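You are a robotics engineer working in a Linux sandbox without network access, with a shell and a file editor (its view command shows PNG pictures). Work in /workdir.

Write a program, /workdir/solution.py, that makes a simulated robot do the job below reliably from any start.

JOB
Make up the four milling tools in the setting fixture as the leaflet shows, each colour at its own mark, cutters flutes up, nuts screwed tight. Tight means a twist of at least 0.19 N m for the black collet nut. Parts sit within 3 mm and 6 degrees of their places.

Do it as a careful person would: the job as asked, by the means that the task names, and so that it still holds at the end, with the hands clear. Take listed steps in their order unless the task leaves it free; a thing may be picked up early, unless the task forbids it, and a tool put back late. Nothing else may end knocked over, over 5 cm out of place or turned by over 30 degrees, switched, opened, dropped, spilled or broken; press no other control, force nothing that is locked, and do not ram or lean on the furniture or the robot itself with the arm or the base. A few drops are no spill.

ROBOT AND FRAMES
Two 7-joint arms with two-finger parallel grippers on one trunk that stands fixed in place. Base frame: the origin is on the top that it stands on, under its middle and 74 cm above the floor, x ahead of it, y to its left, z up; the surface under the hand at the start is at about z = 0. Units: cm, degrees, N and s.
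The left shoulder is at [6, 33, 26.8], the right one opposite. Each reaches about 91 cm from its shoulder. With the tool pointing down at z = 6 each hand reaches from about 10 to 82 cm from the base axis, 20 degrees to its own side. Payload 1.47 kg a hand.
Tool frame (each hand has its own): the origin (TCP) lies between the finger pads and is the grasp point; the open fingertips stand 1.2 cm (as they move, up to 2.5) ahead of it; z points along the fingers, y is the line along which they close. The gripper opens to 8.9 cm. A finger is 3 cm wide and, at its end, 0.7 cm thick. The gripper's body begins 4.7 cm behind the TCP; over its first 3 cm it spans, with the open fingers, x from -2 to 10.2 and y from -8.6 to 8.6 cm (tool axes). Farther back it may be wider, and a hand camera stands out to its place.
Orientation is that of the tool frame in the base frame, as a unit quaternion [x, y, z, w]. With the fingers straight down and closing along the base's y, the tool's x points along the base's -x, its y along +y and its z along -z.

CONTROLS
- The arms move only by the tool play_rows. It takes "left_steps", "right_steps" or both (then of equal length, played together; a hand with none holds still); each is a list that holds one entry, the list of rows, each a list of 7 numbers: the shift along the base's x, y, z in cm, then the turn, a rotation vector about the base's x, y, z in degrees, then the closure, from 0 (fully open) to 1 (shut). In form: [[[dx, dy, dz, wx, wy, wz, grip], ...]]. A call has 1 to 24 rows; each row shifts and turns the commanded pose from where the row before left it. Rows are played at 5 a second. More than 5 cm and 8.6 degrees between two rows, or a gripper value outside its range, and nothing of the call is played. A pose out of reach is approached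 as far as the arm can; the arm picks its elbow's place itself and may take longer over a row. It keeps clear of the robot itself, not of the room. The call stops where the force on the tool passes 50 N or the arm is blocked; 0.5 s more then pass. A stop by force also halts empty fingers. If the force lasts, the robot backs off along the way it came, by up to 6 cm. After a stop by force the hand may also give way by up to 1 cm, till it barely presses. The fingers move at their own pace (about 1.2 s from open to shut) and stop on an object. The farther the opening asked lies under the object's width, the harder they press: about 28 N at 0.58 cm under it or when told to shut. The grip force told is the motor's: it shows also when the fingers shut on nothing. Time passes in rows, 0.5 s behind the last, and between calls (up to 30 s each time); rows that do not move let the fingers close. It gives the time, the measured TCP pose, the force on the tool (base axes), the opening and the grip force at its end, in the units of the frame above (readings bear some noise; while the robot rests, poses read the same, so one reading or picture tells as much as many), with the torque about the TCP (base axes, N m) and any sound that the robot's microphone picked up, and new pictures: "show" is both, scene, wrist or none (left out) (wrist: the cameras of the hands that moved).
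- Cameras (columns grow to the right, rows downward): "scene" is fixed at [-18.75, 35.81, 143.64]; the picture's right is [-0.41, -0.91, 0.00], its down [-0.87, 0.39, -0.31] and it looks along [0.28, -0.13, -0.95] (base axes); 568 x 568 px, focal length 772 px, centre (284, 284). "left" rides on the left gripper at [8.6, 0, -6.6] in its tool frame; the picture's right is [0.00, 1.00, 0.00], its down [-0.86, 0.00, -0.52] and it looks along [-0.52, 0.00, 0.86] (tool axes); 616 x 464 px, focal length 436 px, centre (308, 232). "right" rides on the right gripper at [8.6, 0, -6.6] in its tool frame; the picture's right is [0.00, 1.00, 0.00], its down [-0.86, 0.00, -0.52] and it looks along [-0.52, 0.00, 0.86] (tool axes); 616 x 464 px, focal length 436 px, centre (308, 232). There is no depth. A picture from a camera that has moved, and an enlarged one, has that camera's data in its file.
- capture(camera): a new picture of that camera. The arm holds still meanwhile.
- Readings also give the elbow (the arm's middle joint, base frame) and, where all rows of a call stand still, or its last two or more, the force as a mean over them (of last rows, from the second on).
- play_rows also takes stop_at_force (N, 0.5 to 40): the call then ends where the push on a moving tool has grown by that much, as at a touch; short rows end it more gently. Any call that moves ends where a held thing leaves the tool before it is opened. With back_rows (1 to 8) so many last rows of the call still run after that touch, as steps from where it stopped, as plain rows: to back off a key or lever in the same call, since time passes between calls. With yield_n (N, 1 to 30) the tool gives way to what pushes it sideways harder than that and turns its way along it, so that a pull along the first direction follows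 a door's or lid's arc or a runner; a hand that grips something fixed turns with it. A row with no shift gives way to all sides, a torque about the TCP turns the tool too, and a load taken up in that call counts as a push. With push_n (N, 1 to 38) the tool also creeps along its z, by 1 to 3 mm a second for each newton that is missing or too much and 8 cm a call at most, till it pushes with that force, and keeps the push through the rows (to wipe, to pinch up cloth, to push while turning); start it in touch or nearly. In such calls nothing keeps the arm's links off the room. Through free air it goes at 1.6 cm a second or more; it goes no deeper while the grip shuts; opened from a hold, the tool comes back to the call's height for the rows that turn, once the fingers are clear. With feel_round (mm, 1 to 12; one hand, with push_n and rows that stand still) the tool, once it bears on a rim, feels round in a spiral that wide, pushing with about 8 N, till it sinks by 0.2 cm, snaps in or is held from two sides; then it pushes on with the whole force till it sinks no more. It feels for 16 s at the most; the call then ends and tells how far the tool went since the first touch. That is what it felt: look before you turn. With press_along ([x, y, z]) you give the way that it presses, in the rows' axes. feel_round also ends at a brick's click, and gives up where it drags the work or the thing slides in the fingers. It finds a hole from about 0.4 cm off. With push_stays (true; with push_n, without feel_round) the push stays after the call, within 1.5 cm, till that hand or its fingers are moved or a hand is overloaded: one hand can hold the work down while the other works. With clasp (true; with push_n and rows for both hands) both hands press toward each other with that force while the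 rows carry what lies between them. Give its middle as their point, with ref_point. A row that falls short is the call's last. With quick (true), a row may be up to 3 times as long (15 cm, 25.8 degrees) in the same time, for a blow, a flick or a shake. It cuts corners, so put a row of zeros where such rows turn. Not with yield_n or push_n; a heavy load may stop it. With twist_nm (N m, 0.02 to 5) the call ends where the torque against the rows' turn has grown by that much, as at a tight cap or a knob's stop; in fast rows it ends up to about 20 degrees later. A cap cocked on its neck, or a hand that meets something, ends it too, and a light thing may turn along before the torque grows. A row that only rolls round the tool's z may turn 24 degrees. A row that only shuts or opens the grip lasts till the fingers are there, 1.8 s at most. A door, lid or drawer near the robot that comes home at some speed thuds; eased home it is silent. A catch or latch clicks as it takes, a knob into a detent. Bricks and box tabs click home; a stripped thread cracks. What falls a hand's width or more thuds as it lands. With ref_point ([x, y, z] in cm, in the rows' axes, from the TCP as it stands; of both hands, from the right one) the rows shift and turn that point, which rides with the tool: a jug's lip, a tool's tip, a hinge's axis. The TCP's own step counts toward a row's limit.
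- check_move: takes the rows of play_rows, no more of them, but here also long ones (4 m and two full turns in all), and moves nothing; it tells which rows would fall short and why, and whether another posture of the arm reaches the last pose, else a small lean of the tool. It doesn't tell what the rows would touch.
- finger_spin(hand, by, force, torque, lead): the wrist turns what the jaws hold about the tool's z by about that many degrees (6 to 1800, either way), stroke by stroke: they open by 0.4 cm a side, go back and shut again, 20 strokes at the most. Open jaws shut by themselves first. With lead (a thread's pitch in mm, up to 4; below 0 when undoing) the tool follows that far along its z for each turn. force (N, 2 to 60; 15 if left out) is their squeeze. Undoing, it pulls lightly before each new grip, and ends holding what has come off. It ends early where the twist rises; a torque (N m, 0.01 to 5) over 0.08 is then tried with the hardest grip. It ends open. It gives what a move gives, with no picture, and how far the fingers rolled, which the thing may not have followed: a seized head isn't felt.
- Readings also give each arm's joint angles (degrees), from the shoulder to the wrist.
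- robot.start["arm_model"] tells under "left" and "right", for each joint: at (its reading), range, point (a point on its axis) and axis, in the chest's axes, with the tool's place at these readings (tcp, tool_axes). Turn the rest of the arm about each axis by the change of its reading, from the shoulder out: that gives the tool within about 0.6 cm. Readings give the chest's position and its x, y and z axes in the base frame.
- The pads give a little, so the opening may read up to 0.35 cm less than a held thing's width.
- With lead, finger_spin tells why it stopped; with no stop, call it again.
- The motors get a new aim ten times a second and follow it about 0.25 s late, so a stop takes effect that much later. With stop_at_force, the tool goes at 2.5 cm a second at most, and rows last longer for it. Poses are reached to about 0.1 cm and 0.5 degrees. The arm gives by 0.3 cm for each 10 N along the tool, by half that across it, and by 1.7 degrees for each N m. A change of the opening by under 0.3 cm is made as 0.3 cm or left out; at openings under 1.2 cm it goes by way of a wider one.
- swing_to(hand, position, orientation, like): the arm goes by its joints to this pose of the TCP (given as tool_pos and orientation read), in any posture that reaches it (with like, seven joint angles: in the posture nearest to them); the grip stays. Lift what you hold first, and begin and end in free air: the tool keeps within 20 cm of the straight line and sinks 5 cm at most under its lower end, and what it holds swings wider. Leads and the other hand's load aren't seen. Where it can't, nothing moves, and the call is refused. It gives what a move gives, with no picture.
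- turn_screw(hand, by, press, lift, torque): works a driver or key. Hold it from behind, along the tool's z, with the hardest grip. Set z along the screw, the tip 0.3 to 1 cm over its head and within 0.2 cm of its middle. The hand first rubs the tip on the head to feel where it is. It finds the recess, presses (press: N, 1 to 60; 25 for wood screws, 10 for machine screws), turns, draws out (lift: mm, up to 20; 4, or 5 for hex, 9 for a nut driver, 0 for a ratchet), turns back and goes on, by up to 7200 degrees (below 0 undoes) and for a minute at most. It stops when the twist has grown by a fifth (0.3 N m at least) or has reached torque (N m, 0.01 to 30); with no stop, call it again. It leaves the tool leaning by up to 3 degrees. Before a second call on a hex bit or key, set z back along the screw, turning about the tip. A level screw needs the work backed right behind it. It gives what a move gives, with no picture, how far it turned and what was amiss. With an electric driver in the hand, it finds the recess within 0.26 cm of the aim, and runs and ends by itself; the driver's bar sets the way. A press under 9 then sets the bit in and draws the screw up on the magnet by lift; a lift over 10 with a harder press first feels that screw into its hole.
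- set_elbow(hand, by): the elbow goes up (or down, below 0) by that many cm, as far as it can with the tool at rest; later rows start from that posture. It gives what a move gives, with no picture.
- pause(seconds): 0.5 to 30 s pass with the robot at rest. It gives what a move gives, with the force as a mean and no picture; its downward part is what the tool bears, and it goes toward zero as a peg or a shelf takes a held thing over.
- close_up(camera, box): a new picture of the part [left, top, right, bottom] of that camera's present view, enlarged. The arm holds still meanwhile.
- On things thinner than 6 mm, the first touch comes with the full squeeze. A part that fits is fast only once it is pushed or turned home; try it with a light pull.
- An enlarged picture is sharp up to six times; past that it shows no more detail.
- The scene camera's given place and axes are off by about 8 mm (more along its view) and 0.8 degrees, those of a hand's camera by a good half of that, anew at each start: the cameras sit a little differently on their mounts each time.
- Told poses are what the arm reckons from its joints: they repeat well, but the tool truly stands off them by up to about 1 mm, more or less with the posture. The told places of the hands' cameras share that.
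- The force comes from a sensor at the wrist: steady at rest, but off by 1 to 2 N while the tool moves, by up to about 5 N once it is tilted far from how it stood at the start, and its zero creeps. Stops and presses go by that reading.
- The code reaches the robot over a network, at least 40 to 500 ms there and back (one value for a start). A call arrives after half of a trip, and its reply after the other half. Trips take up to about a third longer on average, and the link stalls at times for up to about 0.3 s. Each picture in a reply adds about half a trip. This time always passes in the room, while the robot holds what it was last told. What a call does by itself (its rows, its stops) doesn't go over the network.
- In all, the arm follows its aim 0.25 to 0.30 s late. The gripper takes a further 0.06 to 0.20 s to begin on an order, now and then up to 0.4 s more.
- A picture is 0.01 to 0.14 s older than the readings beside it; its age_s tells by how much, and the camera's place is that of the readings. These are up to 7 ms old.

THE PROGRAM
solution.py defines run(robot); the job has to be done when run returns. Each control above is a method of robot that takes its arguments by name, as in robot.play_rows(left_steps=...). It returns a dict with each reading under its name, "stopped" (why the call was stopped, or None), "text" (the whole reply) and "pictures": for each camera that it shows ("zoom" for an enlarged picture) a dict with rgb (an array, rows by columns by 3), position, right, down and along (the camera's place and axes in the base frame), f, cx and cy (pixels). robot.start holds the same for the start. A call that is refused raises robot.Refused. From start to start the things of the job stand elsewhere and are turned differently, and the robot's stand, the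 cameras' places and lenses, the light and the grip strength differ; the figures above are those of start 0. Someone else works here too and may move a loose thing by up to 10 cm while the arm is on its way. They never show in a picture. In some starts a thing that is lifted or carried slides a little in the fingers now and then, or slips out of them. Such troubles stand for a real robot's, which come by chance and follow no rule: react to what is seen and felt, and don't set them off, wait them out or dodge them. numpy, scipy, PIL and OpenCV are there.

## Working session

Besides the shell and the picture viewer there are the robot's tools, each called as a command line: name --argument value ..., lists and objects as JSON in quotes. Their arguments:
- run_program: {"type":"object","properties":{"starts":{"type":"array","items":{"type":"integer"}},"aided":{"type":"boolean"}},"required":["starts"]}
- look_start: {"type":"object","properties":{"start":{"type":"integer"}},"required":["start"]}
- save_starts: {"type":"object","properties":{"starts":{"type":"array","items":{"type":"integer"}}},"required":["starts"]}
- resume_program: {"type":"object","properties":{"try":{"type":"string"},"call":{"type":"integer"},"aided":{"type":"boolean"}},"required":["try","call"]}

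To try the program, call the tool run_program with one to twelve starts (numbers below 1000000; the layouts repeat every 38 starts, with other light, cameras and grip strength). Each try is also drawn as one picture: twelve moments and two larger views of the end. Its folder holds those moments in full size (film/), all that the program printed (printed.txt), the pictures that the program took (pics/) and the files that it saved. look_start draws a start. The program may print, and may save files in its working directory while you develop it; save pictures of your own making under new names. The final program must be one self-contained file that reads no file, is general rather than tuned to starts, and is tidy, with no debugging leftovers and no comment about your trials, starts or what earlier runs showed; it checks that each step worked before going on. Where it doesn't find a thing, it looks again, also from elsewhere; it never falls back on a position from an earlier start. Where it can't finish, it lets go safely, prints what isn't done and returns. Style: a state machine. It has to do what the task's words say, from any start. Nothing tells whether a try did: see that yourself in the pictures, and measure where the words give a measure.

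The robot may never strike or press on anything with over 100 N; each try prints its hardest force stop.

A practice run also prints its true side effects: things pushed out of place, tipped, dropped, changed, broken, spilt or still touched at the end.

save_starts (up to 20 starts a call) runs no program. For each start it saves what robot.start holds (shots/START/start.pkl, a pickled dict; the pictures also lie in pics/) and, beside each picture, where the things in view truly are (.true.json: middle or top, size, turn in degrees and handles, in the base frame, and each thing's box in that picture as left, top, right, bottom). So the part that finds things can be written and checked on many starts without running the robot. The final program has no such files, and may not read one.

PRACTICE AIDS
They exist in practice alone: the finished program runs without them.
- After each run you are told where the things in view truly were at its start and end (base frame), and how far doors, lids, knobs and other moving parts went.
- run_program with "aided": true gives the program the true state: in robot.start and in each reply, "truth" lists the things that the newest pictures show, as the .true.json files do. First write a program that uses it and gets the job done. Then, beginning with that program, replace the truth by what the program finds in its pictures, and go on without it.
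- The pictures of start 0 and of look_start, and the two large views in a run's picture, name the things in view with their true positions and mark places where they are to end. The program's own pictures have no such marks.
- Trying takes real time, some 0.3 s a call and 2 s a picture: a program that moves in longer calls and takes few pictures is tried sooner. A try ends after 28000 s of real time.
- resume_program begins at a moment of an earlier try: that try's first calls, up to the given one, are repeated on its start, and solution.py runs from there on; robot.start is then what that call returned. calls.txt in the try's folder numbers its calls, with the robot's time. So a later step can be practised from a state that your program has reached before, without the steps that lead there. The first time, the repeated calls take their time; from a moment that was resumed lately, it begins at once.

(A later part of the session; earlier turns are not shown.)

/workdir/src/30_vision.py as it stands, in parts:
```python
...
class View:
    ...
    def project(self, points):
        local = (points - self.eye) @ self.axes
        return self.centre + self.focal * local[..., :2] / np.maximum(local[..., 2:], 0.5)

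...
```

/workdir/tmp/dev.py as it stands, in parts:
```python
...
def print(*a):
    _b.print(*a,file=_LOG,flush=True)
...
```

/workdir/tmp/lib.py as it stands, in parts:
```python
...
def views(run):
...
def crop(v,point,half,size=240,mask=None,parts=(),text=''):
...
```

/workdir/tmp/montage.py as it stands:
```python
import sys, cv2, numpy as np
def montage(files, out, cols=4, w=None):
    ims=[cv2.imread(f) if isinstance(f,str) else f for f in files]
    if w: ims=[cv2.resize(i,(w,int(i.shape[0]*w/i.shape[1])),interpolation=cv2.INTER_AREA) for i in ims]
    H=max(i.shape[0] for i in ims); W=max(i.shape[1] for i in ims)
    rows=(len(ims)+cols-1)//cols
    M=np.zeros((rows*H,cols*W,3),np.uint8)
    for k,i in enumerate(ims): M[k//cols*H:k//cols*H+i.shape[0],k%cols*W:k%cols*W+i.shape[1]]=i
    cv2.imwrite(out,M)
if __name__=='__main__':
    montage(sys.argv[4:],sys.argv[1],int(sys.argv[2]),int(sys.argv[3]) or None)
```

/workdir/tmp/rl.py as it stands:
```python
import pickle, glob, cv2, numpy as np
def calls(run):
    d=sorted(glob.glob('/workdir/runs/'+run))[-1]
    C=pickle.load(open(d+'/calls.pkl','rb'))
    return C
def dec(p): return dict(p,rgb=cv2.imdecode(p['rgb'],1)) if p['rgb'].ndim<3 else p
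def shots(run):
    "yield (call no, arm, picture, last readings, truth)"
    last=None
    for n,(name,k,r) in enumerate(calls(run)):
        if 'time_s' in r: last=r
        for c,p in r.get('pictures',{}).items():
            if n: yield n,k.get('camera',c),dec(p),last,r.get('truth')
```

run_program --starts '[118,119,120,121,122,124]' --aided true

```text
start 118: the program ran to its end; ended at 650 s after 337 calls; force stops 0; side effects: none; picture: runs/016_start118/film.png
truly, at the start (base frame, cm): red tool holder middle [32.2, 55.5, 6.8], turned -73.0 degrees; red collet middle [32.9, -16.5, 2.3], turned -82.0 degrees; red milling cutter middle [43.9, -27.8, 4.8], turned -91.0 degrees; yellow tool holder middle [23.3, 56.7, 6.8], turned -138.0 degrees; yellow collet middle [34.4, -27.2, 2.3], turned -82.0 degrees; yellow milling cutter middle [44.1, -17.0, 4.8], turned -91.0 degrees; green collet middle [32.1, -11.2, 2.3], turned -82.0 degrees; green milling cutter middle [44.0, -22.4, 4.8], turned -91.0 degrees; blue tool holder middle [22.1, 47.8, 6.8], turned -88.0 degrees; blue collet middle [33.7, -21.9, 2.3], turned -82.0 degrees; blue milling cutter middle [44.2, -11.6, 4.8], turned -91.0 degrees; black collet nut middle [12.4, -4.0, 1.3], turned 79.0 degrees; black collet nut middle [18.4, -13.1, 1.3], turned 116.0 degrees; black collet nut middle [12.8, -20.7, 1.3], turned 79.0 degrees; black collet nut middle [22.5, -32.2, 1.3], turned 93.0 degrees; leaflet middle [51.2, 14.6, 13.3], turned -97.0 degrees
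truly, at the end (base frame, cm): red tool holder middle [11.2, -5.4, 4.3], turned 73.0 degrees; red collet middle [35.6, 0.7, 1.2], turned -115.0 degrees; red milling cutter middle [34.1, -14.5, 2.1], turned -156.0 degrees; yellow tool holder middle [29.0, 19.5, 6.8], turned 90.0 degrees; yellow collet middle [37.9, -13.7, 1.1], turned -23.0 degrees; yellow milling cutter middle [34.5, -5.9, 1.4], turned -59.0 degrees; green tool holder middle [42.2, -3.9, 2.0], turned -101.0 degrees; green collet middle [37.6, -10.8, 1.2], turned 103.0 degrees; green milling cutter middle [36.0, 8.9, 0.5], turned -95.0 degrees; blue tool holder middle [38.4, 12.9, 2.5], turned 92.0 degrees; blue collet middle [30.0, -7.2, 1.4], turned -67.0 degrees; blue milling cutter middle [44.2, -11.6, 4.8], turned -113.0 degrees; black collet nut middle [10.1, -6.5, 1.3], turned 64.0 degrees; black collet nut middle [18.4, -13.1, 1.3], turned 116.0 degrees; black collet nut middle [12.8, -20.7, 1.3], turned 79.0 degrees; black collet nut middle [22.5, -32.2, 1.3], turned 93.0 degrees
approach, red nut: no hand can take the black nut to its place
approach, yellow nut: no hand can take the black nut to its place
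approach, green nut: no hand can take the black nut to its place
approach, blue nut: no hand can take the black nut to its place
REAL 551 CPU 28

start 119: the program crashed; ended at 666 s after 337 calls; force stops 0; side effects: none; picture: runs/016_start119/film.png
truly, at the start (base frame, cm): red tool holder middle [27.6, 43.9, 6.8], turned -56.0 degrees; red collet middle [31.4, -29.0, 2.3], turned -88.0 degrees; red milling cutter middle [41.3, -30.8, 4.8], turned -96.0 degrees; yellow tool holder middle [18.8, 42.4, 6.8], turned -121.0 degrees; yellow collet middle [31.7, -39.8, 2.3], turned -88.0 degrees; yellow milling cutter middle [42.5, -20.0, 4.8], turned -96.0 degrees; green tool holder middle [29.1, 35.0, 6.8], turned -11.0 degrees; green collet middle [31.2, -23.6, 2.3], turned -88.0 degrees; green milling cutter middle [41.9, -25.4, 4.8], turned -96.0 degrees; blue tool holder middle [20.2, 33.5, 6.8], turned -71.0 degrees; blue collet middle [31.5, -34.4, 2.3], turned -88.0 degrees; blue milling cutter middle [43.0, -14.7, 4.8], turned -96.0 degrees; black collet nut middle [11.8, -20.0, 1.3], turned 52.0 degrees; black collet nut middle [21.3, -17.8, 1.3], turned 57.0 degrees; black collet nut middle [21.9, -31.0, 1.3], turned 57.0 degrees; black collet nut middle [18.4, -39.3, 1.3], turned 54.0 degrees
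truly, at the end (base frame, cm): yellow collet middle [19.0, 11.3, 1.2], turned -121.0 degrees; green tool holder middle [29.0, 0.5, 6.8], turned -90.0 degrees; green collet middle [31.7, -5.8, 9.5], turned -70.0 degrees; green milling cutter middle [24.7, -8.1, 0.5], turned -163.0 degrees; blue collet middle [32.4, -17.6, 1.1], turned -29.0 degrees; blue milling cutter middle [32.9, -9.0, 0.6], turned -167.0 degrees; black collet nut middle [11.8, -20.0, 1.3], turned 52.0 degrees; black collet nut middle [21.3, -18.0, 1.3], turned 56.0 degrees; black collet nut middle [21.9, -31.0, 1.3], turned 57.0 degrees; black collet nut middle [18.4, -39.3, 1.3], turned 54.0 degrees; collet block middle [31.4, -31.6, 0.9], turned -88.0 degrees; cutter block middle [42.1, -22.7, 1.4], turned -96.0 degrees
Traceback (most recent call last):
IndexError: list index out of range

REAL 561 CPU 28
Traceback (most recent call last):
  File "solution.py", line 1564, in run
    try: _run(spy)
         ~~~~^^^^^
  File "solution.py", line 1510, in run
    state = getattr(job, state.name.lower())()
  File "solution.py", line 1598, in carry
    return search(s,at)
  File "solution.py", line 1618, in search
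    print(' DROP',s.colour,s.kind,'at',at.round(),'->',t['centre'],'tilt',t['tilt'],'went %.0f'%flat_distance(at,t['centre']),'crept %.1f'%flat_distance(seen()[0]['centre'],t['centre']),'fx',s.bench.fixture.to_local(t['centre'])[:2].round())
                                                                                                                                                         ~~~~~~^^^
IndexError: list index out of range

start 120: the program crashed; ended at 564 s after 306 calls; force stops 1, the hardest at 50 N; side effects: none; picture: runs/016_start120/film.png
truly, at the start (base frame, cm): red tool holder middle [45.6, 47.8, 6.8], turned -48.0 degrees; red collet middle [32.6, -26.0, 2.3], turned -93.0 degrees; red milling cutter middle [44.2, -39.5, 4.8], turned -97.0 degrees; yellow tool holder middle [37.0, 45.1, 6.8], turned -113.0 degrees; yellow collet middle [32.0, -36.8, 2.3], turned -93.0 degrees; yellow milling cutter middle [45.5, -28.7, 4.8], turned -97.0 degrees; green tool holder middle [48.3, 39.2, 6.8], turned -3.0 degrees; green collet middle [33.0, -20.6, 2.3], turned -93.0 degrees; green milling cutter middle [44.8, -34.1, 4.8], turned -97.0 degrees; blue tool holder middle [39.7, 36.5, 6.8], turned -63.0 degrees; blue collet middle [32.3, -31.4, 2.3], turned -93.0 degrees; blue milling cutter middle [46.1, -23.4, 4.8], turned -97.0 degrees; black collet nut middle [18.8, -10.1, 1.3], turned 115.0 degrees; black collet nut middle [25.2, -25.5, 1.3], turned 81.0 degrees; black collet nut middle [17.3, -25.1, 1.3], turned 65.0 degrees; black collet nut middle [18.1, -33.2, 1.3], turned 71.0 degrees
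truly, at the end (base frame, cm): red tool holder middle [45.7, 47.7, 6.8], turned -57.0 degrees; red collet middle [31.3, -1.4, 1.2], turned 141.0 degrees; red milling cutter middle [33.6, -9.0, 0.3], turned -4.0 degrees; yellow tool holder middle [37.1, 45.1, 6.8], turned -111.0 degrees; yellow collet middle [35.5, 9.9, 1.2], turned -107.0 degrees; yellow milling cutter middle [41.4, -5.4, 0.4], turned 19.0 degrees; green tool holder middle [29.0, 0.5, 6.8], turned -90.0 degrees; green collet middle [32.1, -11.4, 9.5], turned -76.0 degrees; green milling cutter middle [39.4, -9.3, 0.5], turned 33.0 degrees; blue tool holder middle [29.0, -8.5, 6.8], turned -90.0 degrees; blue collet middle [32.2, -31.4, 2.3], turned -100.0 degrees; blue milling cutter middle [65.7, -23.5, 0.6], turned -90.0 degrees; black collet nut middle [29.0, 18.7, 9.6], turned 78.0 degrees; black collet nut middle [25.2, -25.5, 1.3], turned 81.0 degrees; black collet nut middle [17.3, -25.1, 1.3], turned 65.0 degrees; black collet nut middle [18.1, -33.2, 1.3], turned 71.0 degrees
grasp, yellow holder: the yellow holder has left the fingers
grasp, blue collet: the blue collet has left the fingers
Traceback (most recent call last):
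IndexError: list index out of range

REAL 498 CPU 27
Traceback (most recent call last):
  File "solution.py", line 1564, in run
    try: _run(spy)
         ~~~~^^^^^
  File "solution.py", line 1510, in run
    state = getattr(job, state.name.lower())()
  File "solution.py", line 1598, in carry
    return search(s,at)
  File "solution.py", line 1618, in search
    print(' DROP',s.colour,s.kind,'at',at.round(),'->',t['centre'],'tilt',t['tilt'],'went %.0f'%flat_distance(at,t['centre']),'crept %.1f'%flat_distance(seen()[0]['centre'],t['centre']),'fx',s.bench.fixture.to_local(t['centre'])[:2].round())
                                                                                                                                                         ~~~~~~^^^
IndexError: list index out of range

start 121: the program crashed; ended at 541 s after 280 calls; force stops 0; side effects: none; picture: runs/016_start121/film.png
truly, at the start (base frame, cm): red tool holder middle [35.5, 37.2, 6.8], turned -46.0 degrees; red collet middle [32.7, -42.4, 2.3], turned -85.0 degrees; red milling cutter middle [43.6, -50.0, 4.8], turned -94.0 degrees; yellow tool holder middle [27.0, 34.2, 6.8], turned -111.0 degrees; yellow collet middle [33.7, -53.2, 2.3], turned -85.0 degrees; yellow milling cutter middle [44.4, -39.2, 4.8], turned -94.0 degrees; green tool holder middle [38.4, 28.6, 6.8], turned -1.0 degrees; green collet middle [32.3, -37.0, 2.3], turned -85.0 degrees; green milling cutter middle [44.0, -44.6, 4.8], turned -94.0 degrees; blue tool holder middle [29.9, 25.7, 6.8], turned -61.0 degrees; blue collet middle [33.2, -47.8, 2.3], turned -85.0 degrees; blue milling cutter middle [44.8, -33.8, 4.8], turned -94.0 degrees; black collet nut middle [16.2, -20.3,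 1.3], turned 59.0 degrees; black collet nut middle [15.7, -38.5, 1.3], turned 85.0 degrees; black collet nut middle [22.9, -36.3, 1.3], turned 127.0 degrees; leaflet middle [55.2, -4.3, 13.3], turned -83.0 degrees
truly, at the end (base frame, cm): red tool holder middle [29.0, 8.5, 6.8], turned -90.0 degrees; red collet middle [29.3, 8.1, 13.6], turned 5.0 degrees; yellow tool holder middle [42.2, 9.6, 2.0], turned -102.0 degrees; yellow milling cutter middle [32.6, 2.2, 8.2], turned 19.0 degrees; green tool holder middle [29.0, -9.5, 6.8], turned -89.0 degrees; green collet middle [29.1, -9.5, 12.3], turned -28.0 degrees; blue tool holder middle [29.9, 25.8, 6.8], turned -61.0 degrees; blue collet middle [32.8, -47.5, 2.8], turned -105.0 degrees; black collet nut middle [25.3, -2.0, 9.1], turned 68.0 degrees; black collet nut middle [15.7, -38.5, 1.3], turned 85.0 degrees; black collet nut middle [22.9, -36.3, 1.3], turned 127.0 degrees; leaflet middle [55.7, -4.3, 13.3], turned -84.0 degrees; holder stand middle [32.6, 31.4, 3.9], turned -71.0 degrees
approach, red cutter: no hand can take the red cutter to its place
grasp, green cutter: the green cutter has left the fingers
Traceback (most recent call last):
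IndexError: list index out of range

REAL 467 CPU 26
Traceback (most recent call last):
  File "solution.py", line 1564, in run
    try: _run(spy)
         ~~~~^^^^^
  File "solution.py", line 1510, in run
    state = getattr(job, state.name.lower())()
  File "solution.py", line 1598, in carry
    return search(s,at)
  File "solution.py", line 1618, in search
    print(' DROP',s.colour,s.kind,'at',at.round(),'->',t['centre'],'tilt',t['tilt'],'went %.0f'%flat_distance(at,t['centre']),'crept %.1f'%flat_distance(seen()[0]['centre'],t['centre']),'fx',s.bench.fixture.to_local(t['centre'])[:2].round())
                                                                                                                                                         ~~~~~~^^^
IndexError: list index out of range

start 122: the program ran to its end; ended at 708 s after 317 calls; force stops 0; side effects: none; picture: runs/016_start122/film.png
truly, at the start (base frame, cm): red tool holder middle [38.6, 29.8, 6.8], turned -77.0 degrees; red collet middle [31.7, -35.9, 2.3], turned -85.0 degrees; red milling cutter middle [52.1, -45.4, 4.8], turned -55.0 degrees; yellow tool holder middle [29.8, 31.6, 6.8], turned -142.0 degrees; yellow collet middle [32.7, -46.6, 2.3], turned -85.0 degrees; yellow milling cutter middle [45.9, -36.5, 4.8], turned -55.0 degrees; green tool holder middle [36.8, 21.0, 6.8], turned -32.0 degrees; green collet middle [31.2, -30.5, 2.3], turned -85.0 degrees; green milling cutter middle [49.0, -41.0, 4.8], turned -55.0 degrees; blue tool holder middle [28.0, 22.8, 6.8], turned -92.0 degrees; blue collet middle [32.2, -41.3, 2.3], turned -85.0 degrees; blue milling cutter middle [42.8, -32.1, 4.8], turned -55.0 degrees; black collet nut middle [19.4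, -26.1, 1.3], turned 85.0 degrees; black collet nut middle [17.8, -38.7, 1.3], turned 115.0 degrees; black collet nut middle [24.8, -41.6, 1.3], turned 88.0 degrees; black collet nut middle [15.5, -49.4, 1.3], turned 64.0 degrees
truly, at the end (base frame, cm): red tool holder middle [29.0, 8.6, 6.8], turned -89.0 degrees; red collet middle [36.6, -22.5, 1.2], turned 64.0 degrees; red milling cutter middle [49.0, -27.4, 0.3], turned 8.0 degrees; yellow tool holder middle [29.0, -0.5, 6.8], turned 90.0 degrees; yellow collet middle [29.0, -0.5, 12.3], turned -14.0 degrees; yellow milling cutter middle [29.0, -0.4, 14.6], turned 6.0 degrees; green tool holder middle [29.0, -9.5, 6.8], turned -90.0 degrees; green collet middle [32.1, -34.2, 3.5], turned 63.0 degrees; green milling cutter middle [45.5, -23.7, 0.5], turned 12.0 degrees; blue tool holder middle [37.6, -31.1, 2.1], turned -29.0 degrees; blue collet middle [32.2, -41.3, 2.3], turned -91.0 degrees; blue milling cutter middle [42.9, -32.3, 4.8], turned -46.0 degrees; black collet nut middle [38.5, -10.4, 2.1], turned -33.0 degrees; black collet nut middle [32.4, -29.9, 3.1], turned 165.0 degrees; black collet nut middle [22.8, -36.5, 1.3], turned 89.0 degrees; black collet nut middle [15.5, -49.4, 1.3], turned 64.0 degrees
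grasp, blue collet: the blue collet has left the fingers
grasp, blue cutter: the blue cutter has left the fingers
approach, yellow nut: no hand can take the black nut to its place
approach, blue nut: the black nut is no longer where it was
REAL 609 CPU 29

start 124: the program crashed; ended at 632 s after 324 calls; force stops 0; side effects: tool collet yellow was dropped, not set down; tool cutter blue was dropped, not set down; tool holder yellow was dropped, not set down; tool collet red was dropped, not set down; picture: runs/016_start124/film.png
truly, at the start (base frame, cm): red tool holder middle [37.2, -41.8, 6.8], turned 130.0 degrees; red collet middle [33.4, 37.7, 2.3], turned 95.0 degrees; red milling cutter middle [22.7, 45.7, 4.8], turned 74.0 degrees; yellow tool holder middle [45.9, -39.5, 6.8], turned 65.0 degrees; yellow collet middle [32.6, 48.4, 2.3], turned 95.0 degrees; yellow milling cutter middle [19.7, 35.3, 4.8], turned 74.0 degrees; green tool holder middle [34.9, -33.1, 6.8], turned 175.0 degrees; green collet middle [33.8, 32.3, 2.3], turned 95.0 degrees; green milling cutter middle [21.2, 40.5, 4.8], turned 74.0 degrees; blue tool holder middle [43.6, -30.8, 6.8], turned 115.0 degrees; blue collet middle [33.0, 43.1, 2.3], turned 95.0 degrees; blue milling cutter middle [18.2, 30.1, 4.8], turned 74.0 degrees; black collet nut middle [50.1, 12.4, 1.3], turned -115.0 degrees; black collet nut middle [48.1, 21.6, 1.3], turned -72.0 degrees; black collet nut middle [43.3, 28.0, 1.3], turned -89.0 degrees; black collet nut middle [49.9, 43.6, 1.3], turned -91.0 degrees
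truly, at the end (base frame, cm): red tool holder middle [36.0, -13.5, 6.8], turned -90.0 degrees; red collet middle [41.8, 24.6, 1.7], turned -82.0 degrees; red milling cutter middle [38.2, 40.9, 1.4], turned 86.0 degrees; yellow tool holder middle [45.9, -39.5, 6.8], turned 65.0 degrees; yellow collet middle [43.2, 11.1, 1.2], turned 10.0 degrees; yellow milling cutter middle [30.1, 29.3, 0.4], turned 52.0 degrees; green tool holder middle [36.0, 4.5, 6.8], turned -91.0 degrees; green milling cutter middle [37.7, 32.5, 1.8], turned 154.0 degrees; blue tool holder middle [36.0, 13.5, 6.8], turned -90.0 degrees; blue collet middle [40.1, 28.4, 1.2], turned 12.0 degrees; black collet nut middle [49.9, 12.5, 1.3], turned -119.0 degrees; black collet nut middle [48.1, 21.6, 1.3], turned -72.0 degrees; black collet nut middle [43.3, 28.1, 1.3], turned -89.0 degrees; black collet nut middle [49.9, 43.6, 1.3], turned -91.0 degrees; collet block middle [33.2, 40.4, 0.9], turned 94.0 degrees; leaflet middle [16.6, 2.1, 13.3], turned 86.0 degrees
Traceback (most recent call last):
IndexError: list index out of range

REAL 564 CPU 28
Traceback (most recent call last):
  File "solution.py", line 1564, in run
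    try: _run(spy)
         ~~~~^^^^^
  File "solution.py", line 1510, in run
    state = getattr(job, state.name.lower())()
  File "solution.py", line 1598, in carry
    return search(s,at)
  File "solution.py", line 1618, in search
    print(' DROP',s.colour,s.kind,'at',at.round(),'->',t['centre'],'tilt',t['tilt'],'went %.0f'%flat_distance(at,t['centre']),'crept %.1f'%flat_distance(seen()[0]['centre'],t['centre']),'fx',s.bench.fixture.to_local(t['centre'])[:2].round())
                                                                                                                                                         ~~~~~~^^^
IndexError: list index out of range
```

```bash
cd /workdir; grep -h DROP runs/016*/log.txt | sort -k3,3 -s | cut -c7- | sed 's/\.\( \|\]\)/\1/g; s/  */ /g; s/\[ /[/g'
```

```text
int(' DROP',s.colour,s.kind,'at',at.round(),'->',t['centre'],'tilt',t['tilt'],'went %.0f'%flat_distance(at,t['centre']),'crept %.1f'%flat_distance(seen()[0]['centre'],t['centre']),'fx',s.bench.fixture.to_local(t['centre'])[:2].round())
int(' DROP',s.colour,s.kind,'at',at.round(),'->',t['centre'],'tilt',t['tilt'],'went %.0f'%flat_distance(at,t['centre']),'crept %.1f'%flat_distance(seen()[0]['centre'],t['centre']),'fx',s.bench.fixture.to_local(t['centre'])[:2].round())
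int(' DROP',s.colour,s.kind,'at',at.round(),'->',t['centre'],'tilt',t['tilt'],'went %.0f'%flat_distance(at,t['centre']),'crept %.1f'%flat_distance(seen()[0]['centre'],t['centre']),'fx',s.bench.fixture.to_local(t['centre'])[:2].round())
int(' DROP',s.colour,s.kind,'at',at.round(),'->',t['centre'],'tilt',t['tilt'],'went %.0f'%flat_distance(at,t['centre']),'crept %.1f'%flat_distance(seen()[0]['centre'],t['centre']),'fx',s.bench.fixture.to_local(t['centre'])[:2].round())
red collet at [38 -2 12] -> [35.6, 0.7, 1.2] tilt 82 went 4 crept 0.0 fx [7 -14]
yellow collet at [37 -16 19] -> [37.8, -13.5, 1.2] tilt 82 went 2 crept 0.0 fx [9 -29]
green collet at [32 -11 14] -> [37.6, -10.8, 1.2] tilt 82 went 6 crept 0.0 fx [9 -26]
blue collet at [31 -12 13] -> [30.4, -7.1, 1.4] tilt 71 went 5 crept 0.0 fx [1 -22]
red collet at [31 16 18] -> [27.3, 28.3, 1.1] tilt 82 went 13 crept 0.0 fx [-2 23]
yellow collet at [31 6 18] -> [19.0, 11.3, 1.2] tilt 82 went 13 crept 0.0 fx [-10 6]
green collet at [32 -9 19] -> [31.7, -5.8, 9.5] tilt 0 went 3 crept 0.0 fx [3 -11]
blue collet at [33 -22 20] -> [32.4, -17.6, 1.1] tilt 82 went 4 crept 0.0 fx [3 -23]
red collet at [36 -3 14] -> [35.7, -2.9, 1.2] tilt 82 went 1 crept 0.0 fx [7 -8]
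yellow collet at [37 -3 16] -> [35.5, 9.9, 1.2] tilt 82 went 13 crept 0.0 fx [7 5]
green collet at [32 -13 19] -> [32.1, -11.4, 9.5] tilt 0 went 2 crept 0.0 fx [3 -16]
red collet at [29 9 19] -> [29.3, 8.1, 13.6] tilt 45 went 1 crept 0.0 fx [0 13]
yellow collet at [37 -9 17] -> [34.8, -6.1, 1.7] tilt 0 went 4 crept 0.0 fx [6 -1]
blue collet at [33 -48 8] -> [32.8, -47.5, 2.8] tilt 59 went 0 crept 0.0 fx [3 -43]
red collet at [37 -27 19] -> [36.6, -22.5, 1.2] tilt 82 went 4 crept 0.0 fx [8 -17]
green collet at [32 -28 20] -> [31.7, -33.5, 3.5] tilt 180 went 5 crept 0.0 fx [3 -28]
red collet at [42 24 19] -> [41.8, 24.6, 1.7] tilt 180 went 1 crept 0.0 fx [-6 -25]
yellow collet at [44 13 19] -> [43.2, 11.1, 1.2] tilt 82 went 2 crept 0.0 fx [-7 -11]
blue collet at [38 21 19] -> [40.1, 28.4, 1.2] tilt 82 went 8 crept 0.0 fx [-4 -28]
red cutter at [36 -20 15] -> [34.1, -14.5, 2.1] tilt 90 went 5 crept 0.0 fx [5 -30]
yellow cutter at [35 -8 17] -> [34.5, -5.9, 1.4] tilt 75 went 2 crept 0.0 fx [5 -21]
green cutter at [30 6 22] -> [36.0, 8.9, 0.5] tilt 90 went 7 crept 0.0 fx [7 -6]
blue cutter at [44 -11 20] -> [44.2, -11.6, 4.8] tilt 0 went 0 crept 0.0 fx [15 -27]
red cutter at [32 16 23] -> [28.5, 17.9, 0.3] tilt 90 went 4 crept 0.0 fx [-1 13]
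yellow cutter at [42 -14 19] -> [39.8, -4.7, 0.4] tilt 90 went 9 crept 0.0 fx [11 -10]
green cutter at [40 -15 23] -> [34.8, -5.9, 0.5] tilt 90 went 10 crept 0.0 fx [6 -11]
blue cutter at [43 -15 17] -> [32.9, -9.0, 0.6] tilt 90 went 12 crept 0.0 fx [4 -14]
red cutter at [41 -19 19] -> [40.1, -10.6, 0.3] tilt 90 went 8 crept 0.0 fx [11 -16]
yellow cutter at [45 -15 19] -> [41.4, -5.4, 0.4] tilt 90 went 10 crept 0.0 fx [12 -10]
green cutter at [42 -17 19] -> [39.4, -9.3, 0.5] tilt 90 went 8 crept 0.0 fx [10 -14]
blue cutter at [46 -23 20] -> [65.7, -23.5, 0.6] tilt 90 went 20 crept 0.0 fx [37 -29]
yellow cutter at [35 -6 21] -> [32.6, 2.2, 8.2] tilt 90 went 8 crept 0.0 fx [4 7]
blue cutter at [39 -25 17] -> [36.5, -18.0, 0.6] tilt 90 went 8 crept 0.0 fx [7 -13]
red cutter at [51 -37 18] -> [49.0, -27.4, 0.3] tilt 90 went 10 crept 0.0 fx [20 -22]
green cutter at [48 -33 14] -> [45.5, -23.7, 0.5] tilt 90 went 10 crept 0.0 fx [17 -19]
red cutter at [31 43 14] -> [38.2, 40.9, 1.4] tilt 105 went 7 crept 0.0 fx [-2 -41]
yellow cutter at [25 33 24] -> [30.1, 29.3, 0.4] tilt 90 went 7 crept 0.0 fx [6 -29]
green cutter at [32 34 25] -> [37.7, 32.5, 1.8] tilt 110 went 6 crept 0.0 fx [-2 -32]
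blue cutter at [19 30 26] -> [22.3, 18.8, 0.9] tilt 90 went 12 crept 0.1 fx [14 -19]
red holder at [32 34 26] -> [11.2, -5.4, 4.3] tilt 68 went 45 crept 0.0 fx [-18 -21]
green holder at [33 17 26] -> [42.2, -3.9, 2.0] tilt 76 went 23 crept 0.0 fx [13 -19]
blue holder at [36 16 21] -> [38.4, 12.9, 2.5] tilt 90 went 4 crept 0.0 fx [9 -2]
red holder at [32 30 26] -> [37.2, 25.7, 2.5] tilt 90 went 7 crept 0.0 fx [8 21]
yellow holder at [32 26 26] -> [34.8, 29.9, 2.0] tilt 76 went 5 crept 0.0 fx [6 25]
blue holder at [20 34 24] -> [19.9, 34.2, 6.8] tilt 0 went 1 crept 0.0 fx [-9 29]
yellow holder at [34 12 26] -> [42.2, 9.6, 2.0] tilt 76 went 9 crept 0.0 fx [13 15]
blue holder at [32 -11 26] -> [37.6, -31.1, 2.1] tilt 75 went 20 crept 0.0 fx [9 -26]
yellow holder at [46 -39 26] -> [46.0, -39.6, 6.8] tilt 0 went 0 crept 0.0 fx [-10 40]
red nut at [30 -12 26] -> [22.8, -36.5, 1.3] tilt 0 went 25 crept 30.5 fx [-6 -31]
green nut at [29 -27 15] -> [32.4, -29.9, 3.1] tilt 180 went 5 crept 20.4 fx [3 -25]
```

```bash
cd /workdir/tmp; cat > drops.py <<'E'
from lib import *
def drops(pattern='016*'):
    for run in sorted(glob.glob('/workdir/runs/'+pattern)):
        run=run.split('/')[-1]; V=views(run); n=0; start=0
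        for l in open('/workdir/runs/%s/log.txt'%run):
            if l.startswith('  #'): n=int(l.split()[0][1:])
            if l.startswith(' STATE CARRY'): start=n
            if l.startswith(' DROP') and 'UNSEEN' not in l:
                w=l.split(); c=np.array(eval(l.split('->')[1].split('tilt')[0])); tilt=float(l.split('tilt')[1].split()[0])
                X=[x for x in V if start<x['n']<=n]
                close=[x['view'] for x in X if abs(np.linalg.norm(x['view'].eye-c)-26)<2.5 and np.linalg.norm(x['view'].project(c)-x['view'].centre)<40]
                far=[x['view'] for x in X if x['view'] not in close]
                if X: yield dict(run=run[-3:],kind=w[2],colour='black' if w[2]=='nut' else w[1],station=w[1],centre=c,tilt=tilt,close=close,far=far,x=X[-1],V=V)
if __name__=='__main__':
    ims=[]
    for i,d in enumerate(drops()):
        print(d['run'],d['kind'][:3],len(d['far']),len(d['close']),end='; ')
        if d['close'] and d['tilt']>0: ims.append(crop(d['close'][i%len(d['close'])],d['centre'],{'holder':7.5,'cutter':5.5}.get(d['kind'],3.5),190,None,[],'%s %s'%(d['run'],d['tilt'])))
    montage(ims[:42],'m.jpg',7)
E
python3 drops.py
```

```text
118 hol 3 2; 118 hol 3 3; 118 hol 3 4; 118 col 3 4; 118 col 1 4; 118 col 3 4; 118 col 3 4; 118 cut 3 4; 118 cut 3 4; 118 cut 3 4; 118 cut 2 4; 119 hol 3 4; 119 hol 3 4; 119 hol 3 2; 119 col 3 4; 119 col 2 3; 119 col 3 4; 119 col 3 4; 119 cut 1 4; 119 cut 3 4; 119 cut 3 4; 119 cut 3 4; 120 col 3 4; 120 col 3 4; 120 col 1 4; 120 cut 3 4; 120 cut 3 4; 120 cut 3 4; 120 cut 3 2; 121 hol 3 4; 121 col 2 4; 121 col 3 4; 121 col 3 4; 121 cut 3 4; 121 cut 3 4; 122 hol 1 4; 122 col 3 4; 122 col 3 4; 122 cut 3 4; 122 cut 3 4; 122 nut 3 2; 122 nut 3 4; 124 hol 3 4; 124 col 3 4; 124 col 3 4; 124 col 3 4; 124 cut 3 4; 124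 cut 3 4; 124 cut 3 4; 124 cut 3 3; 
```

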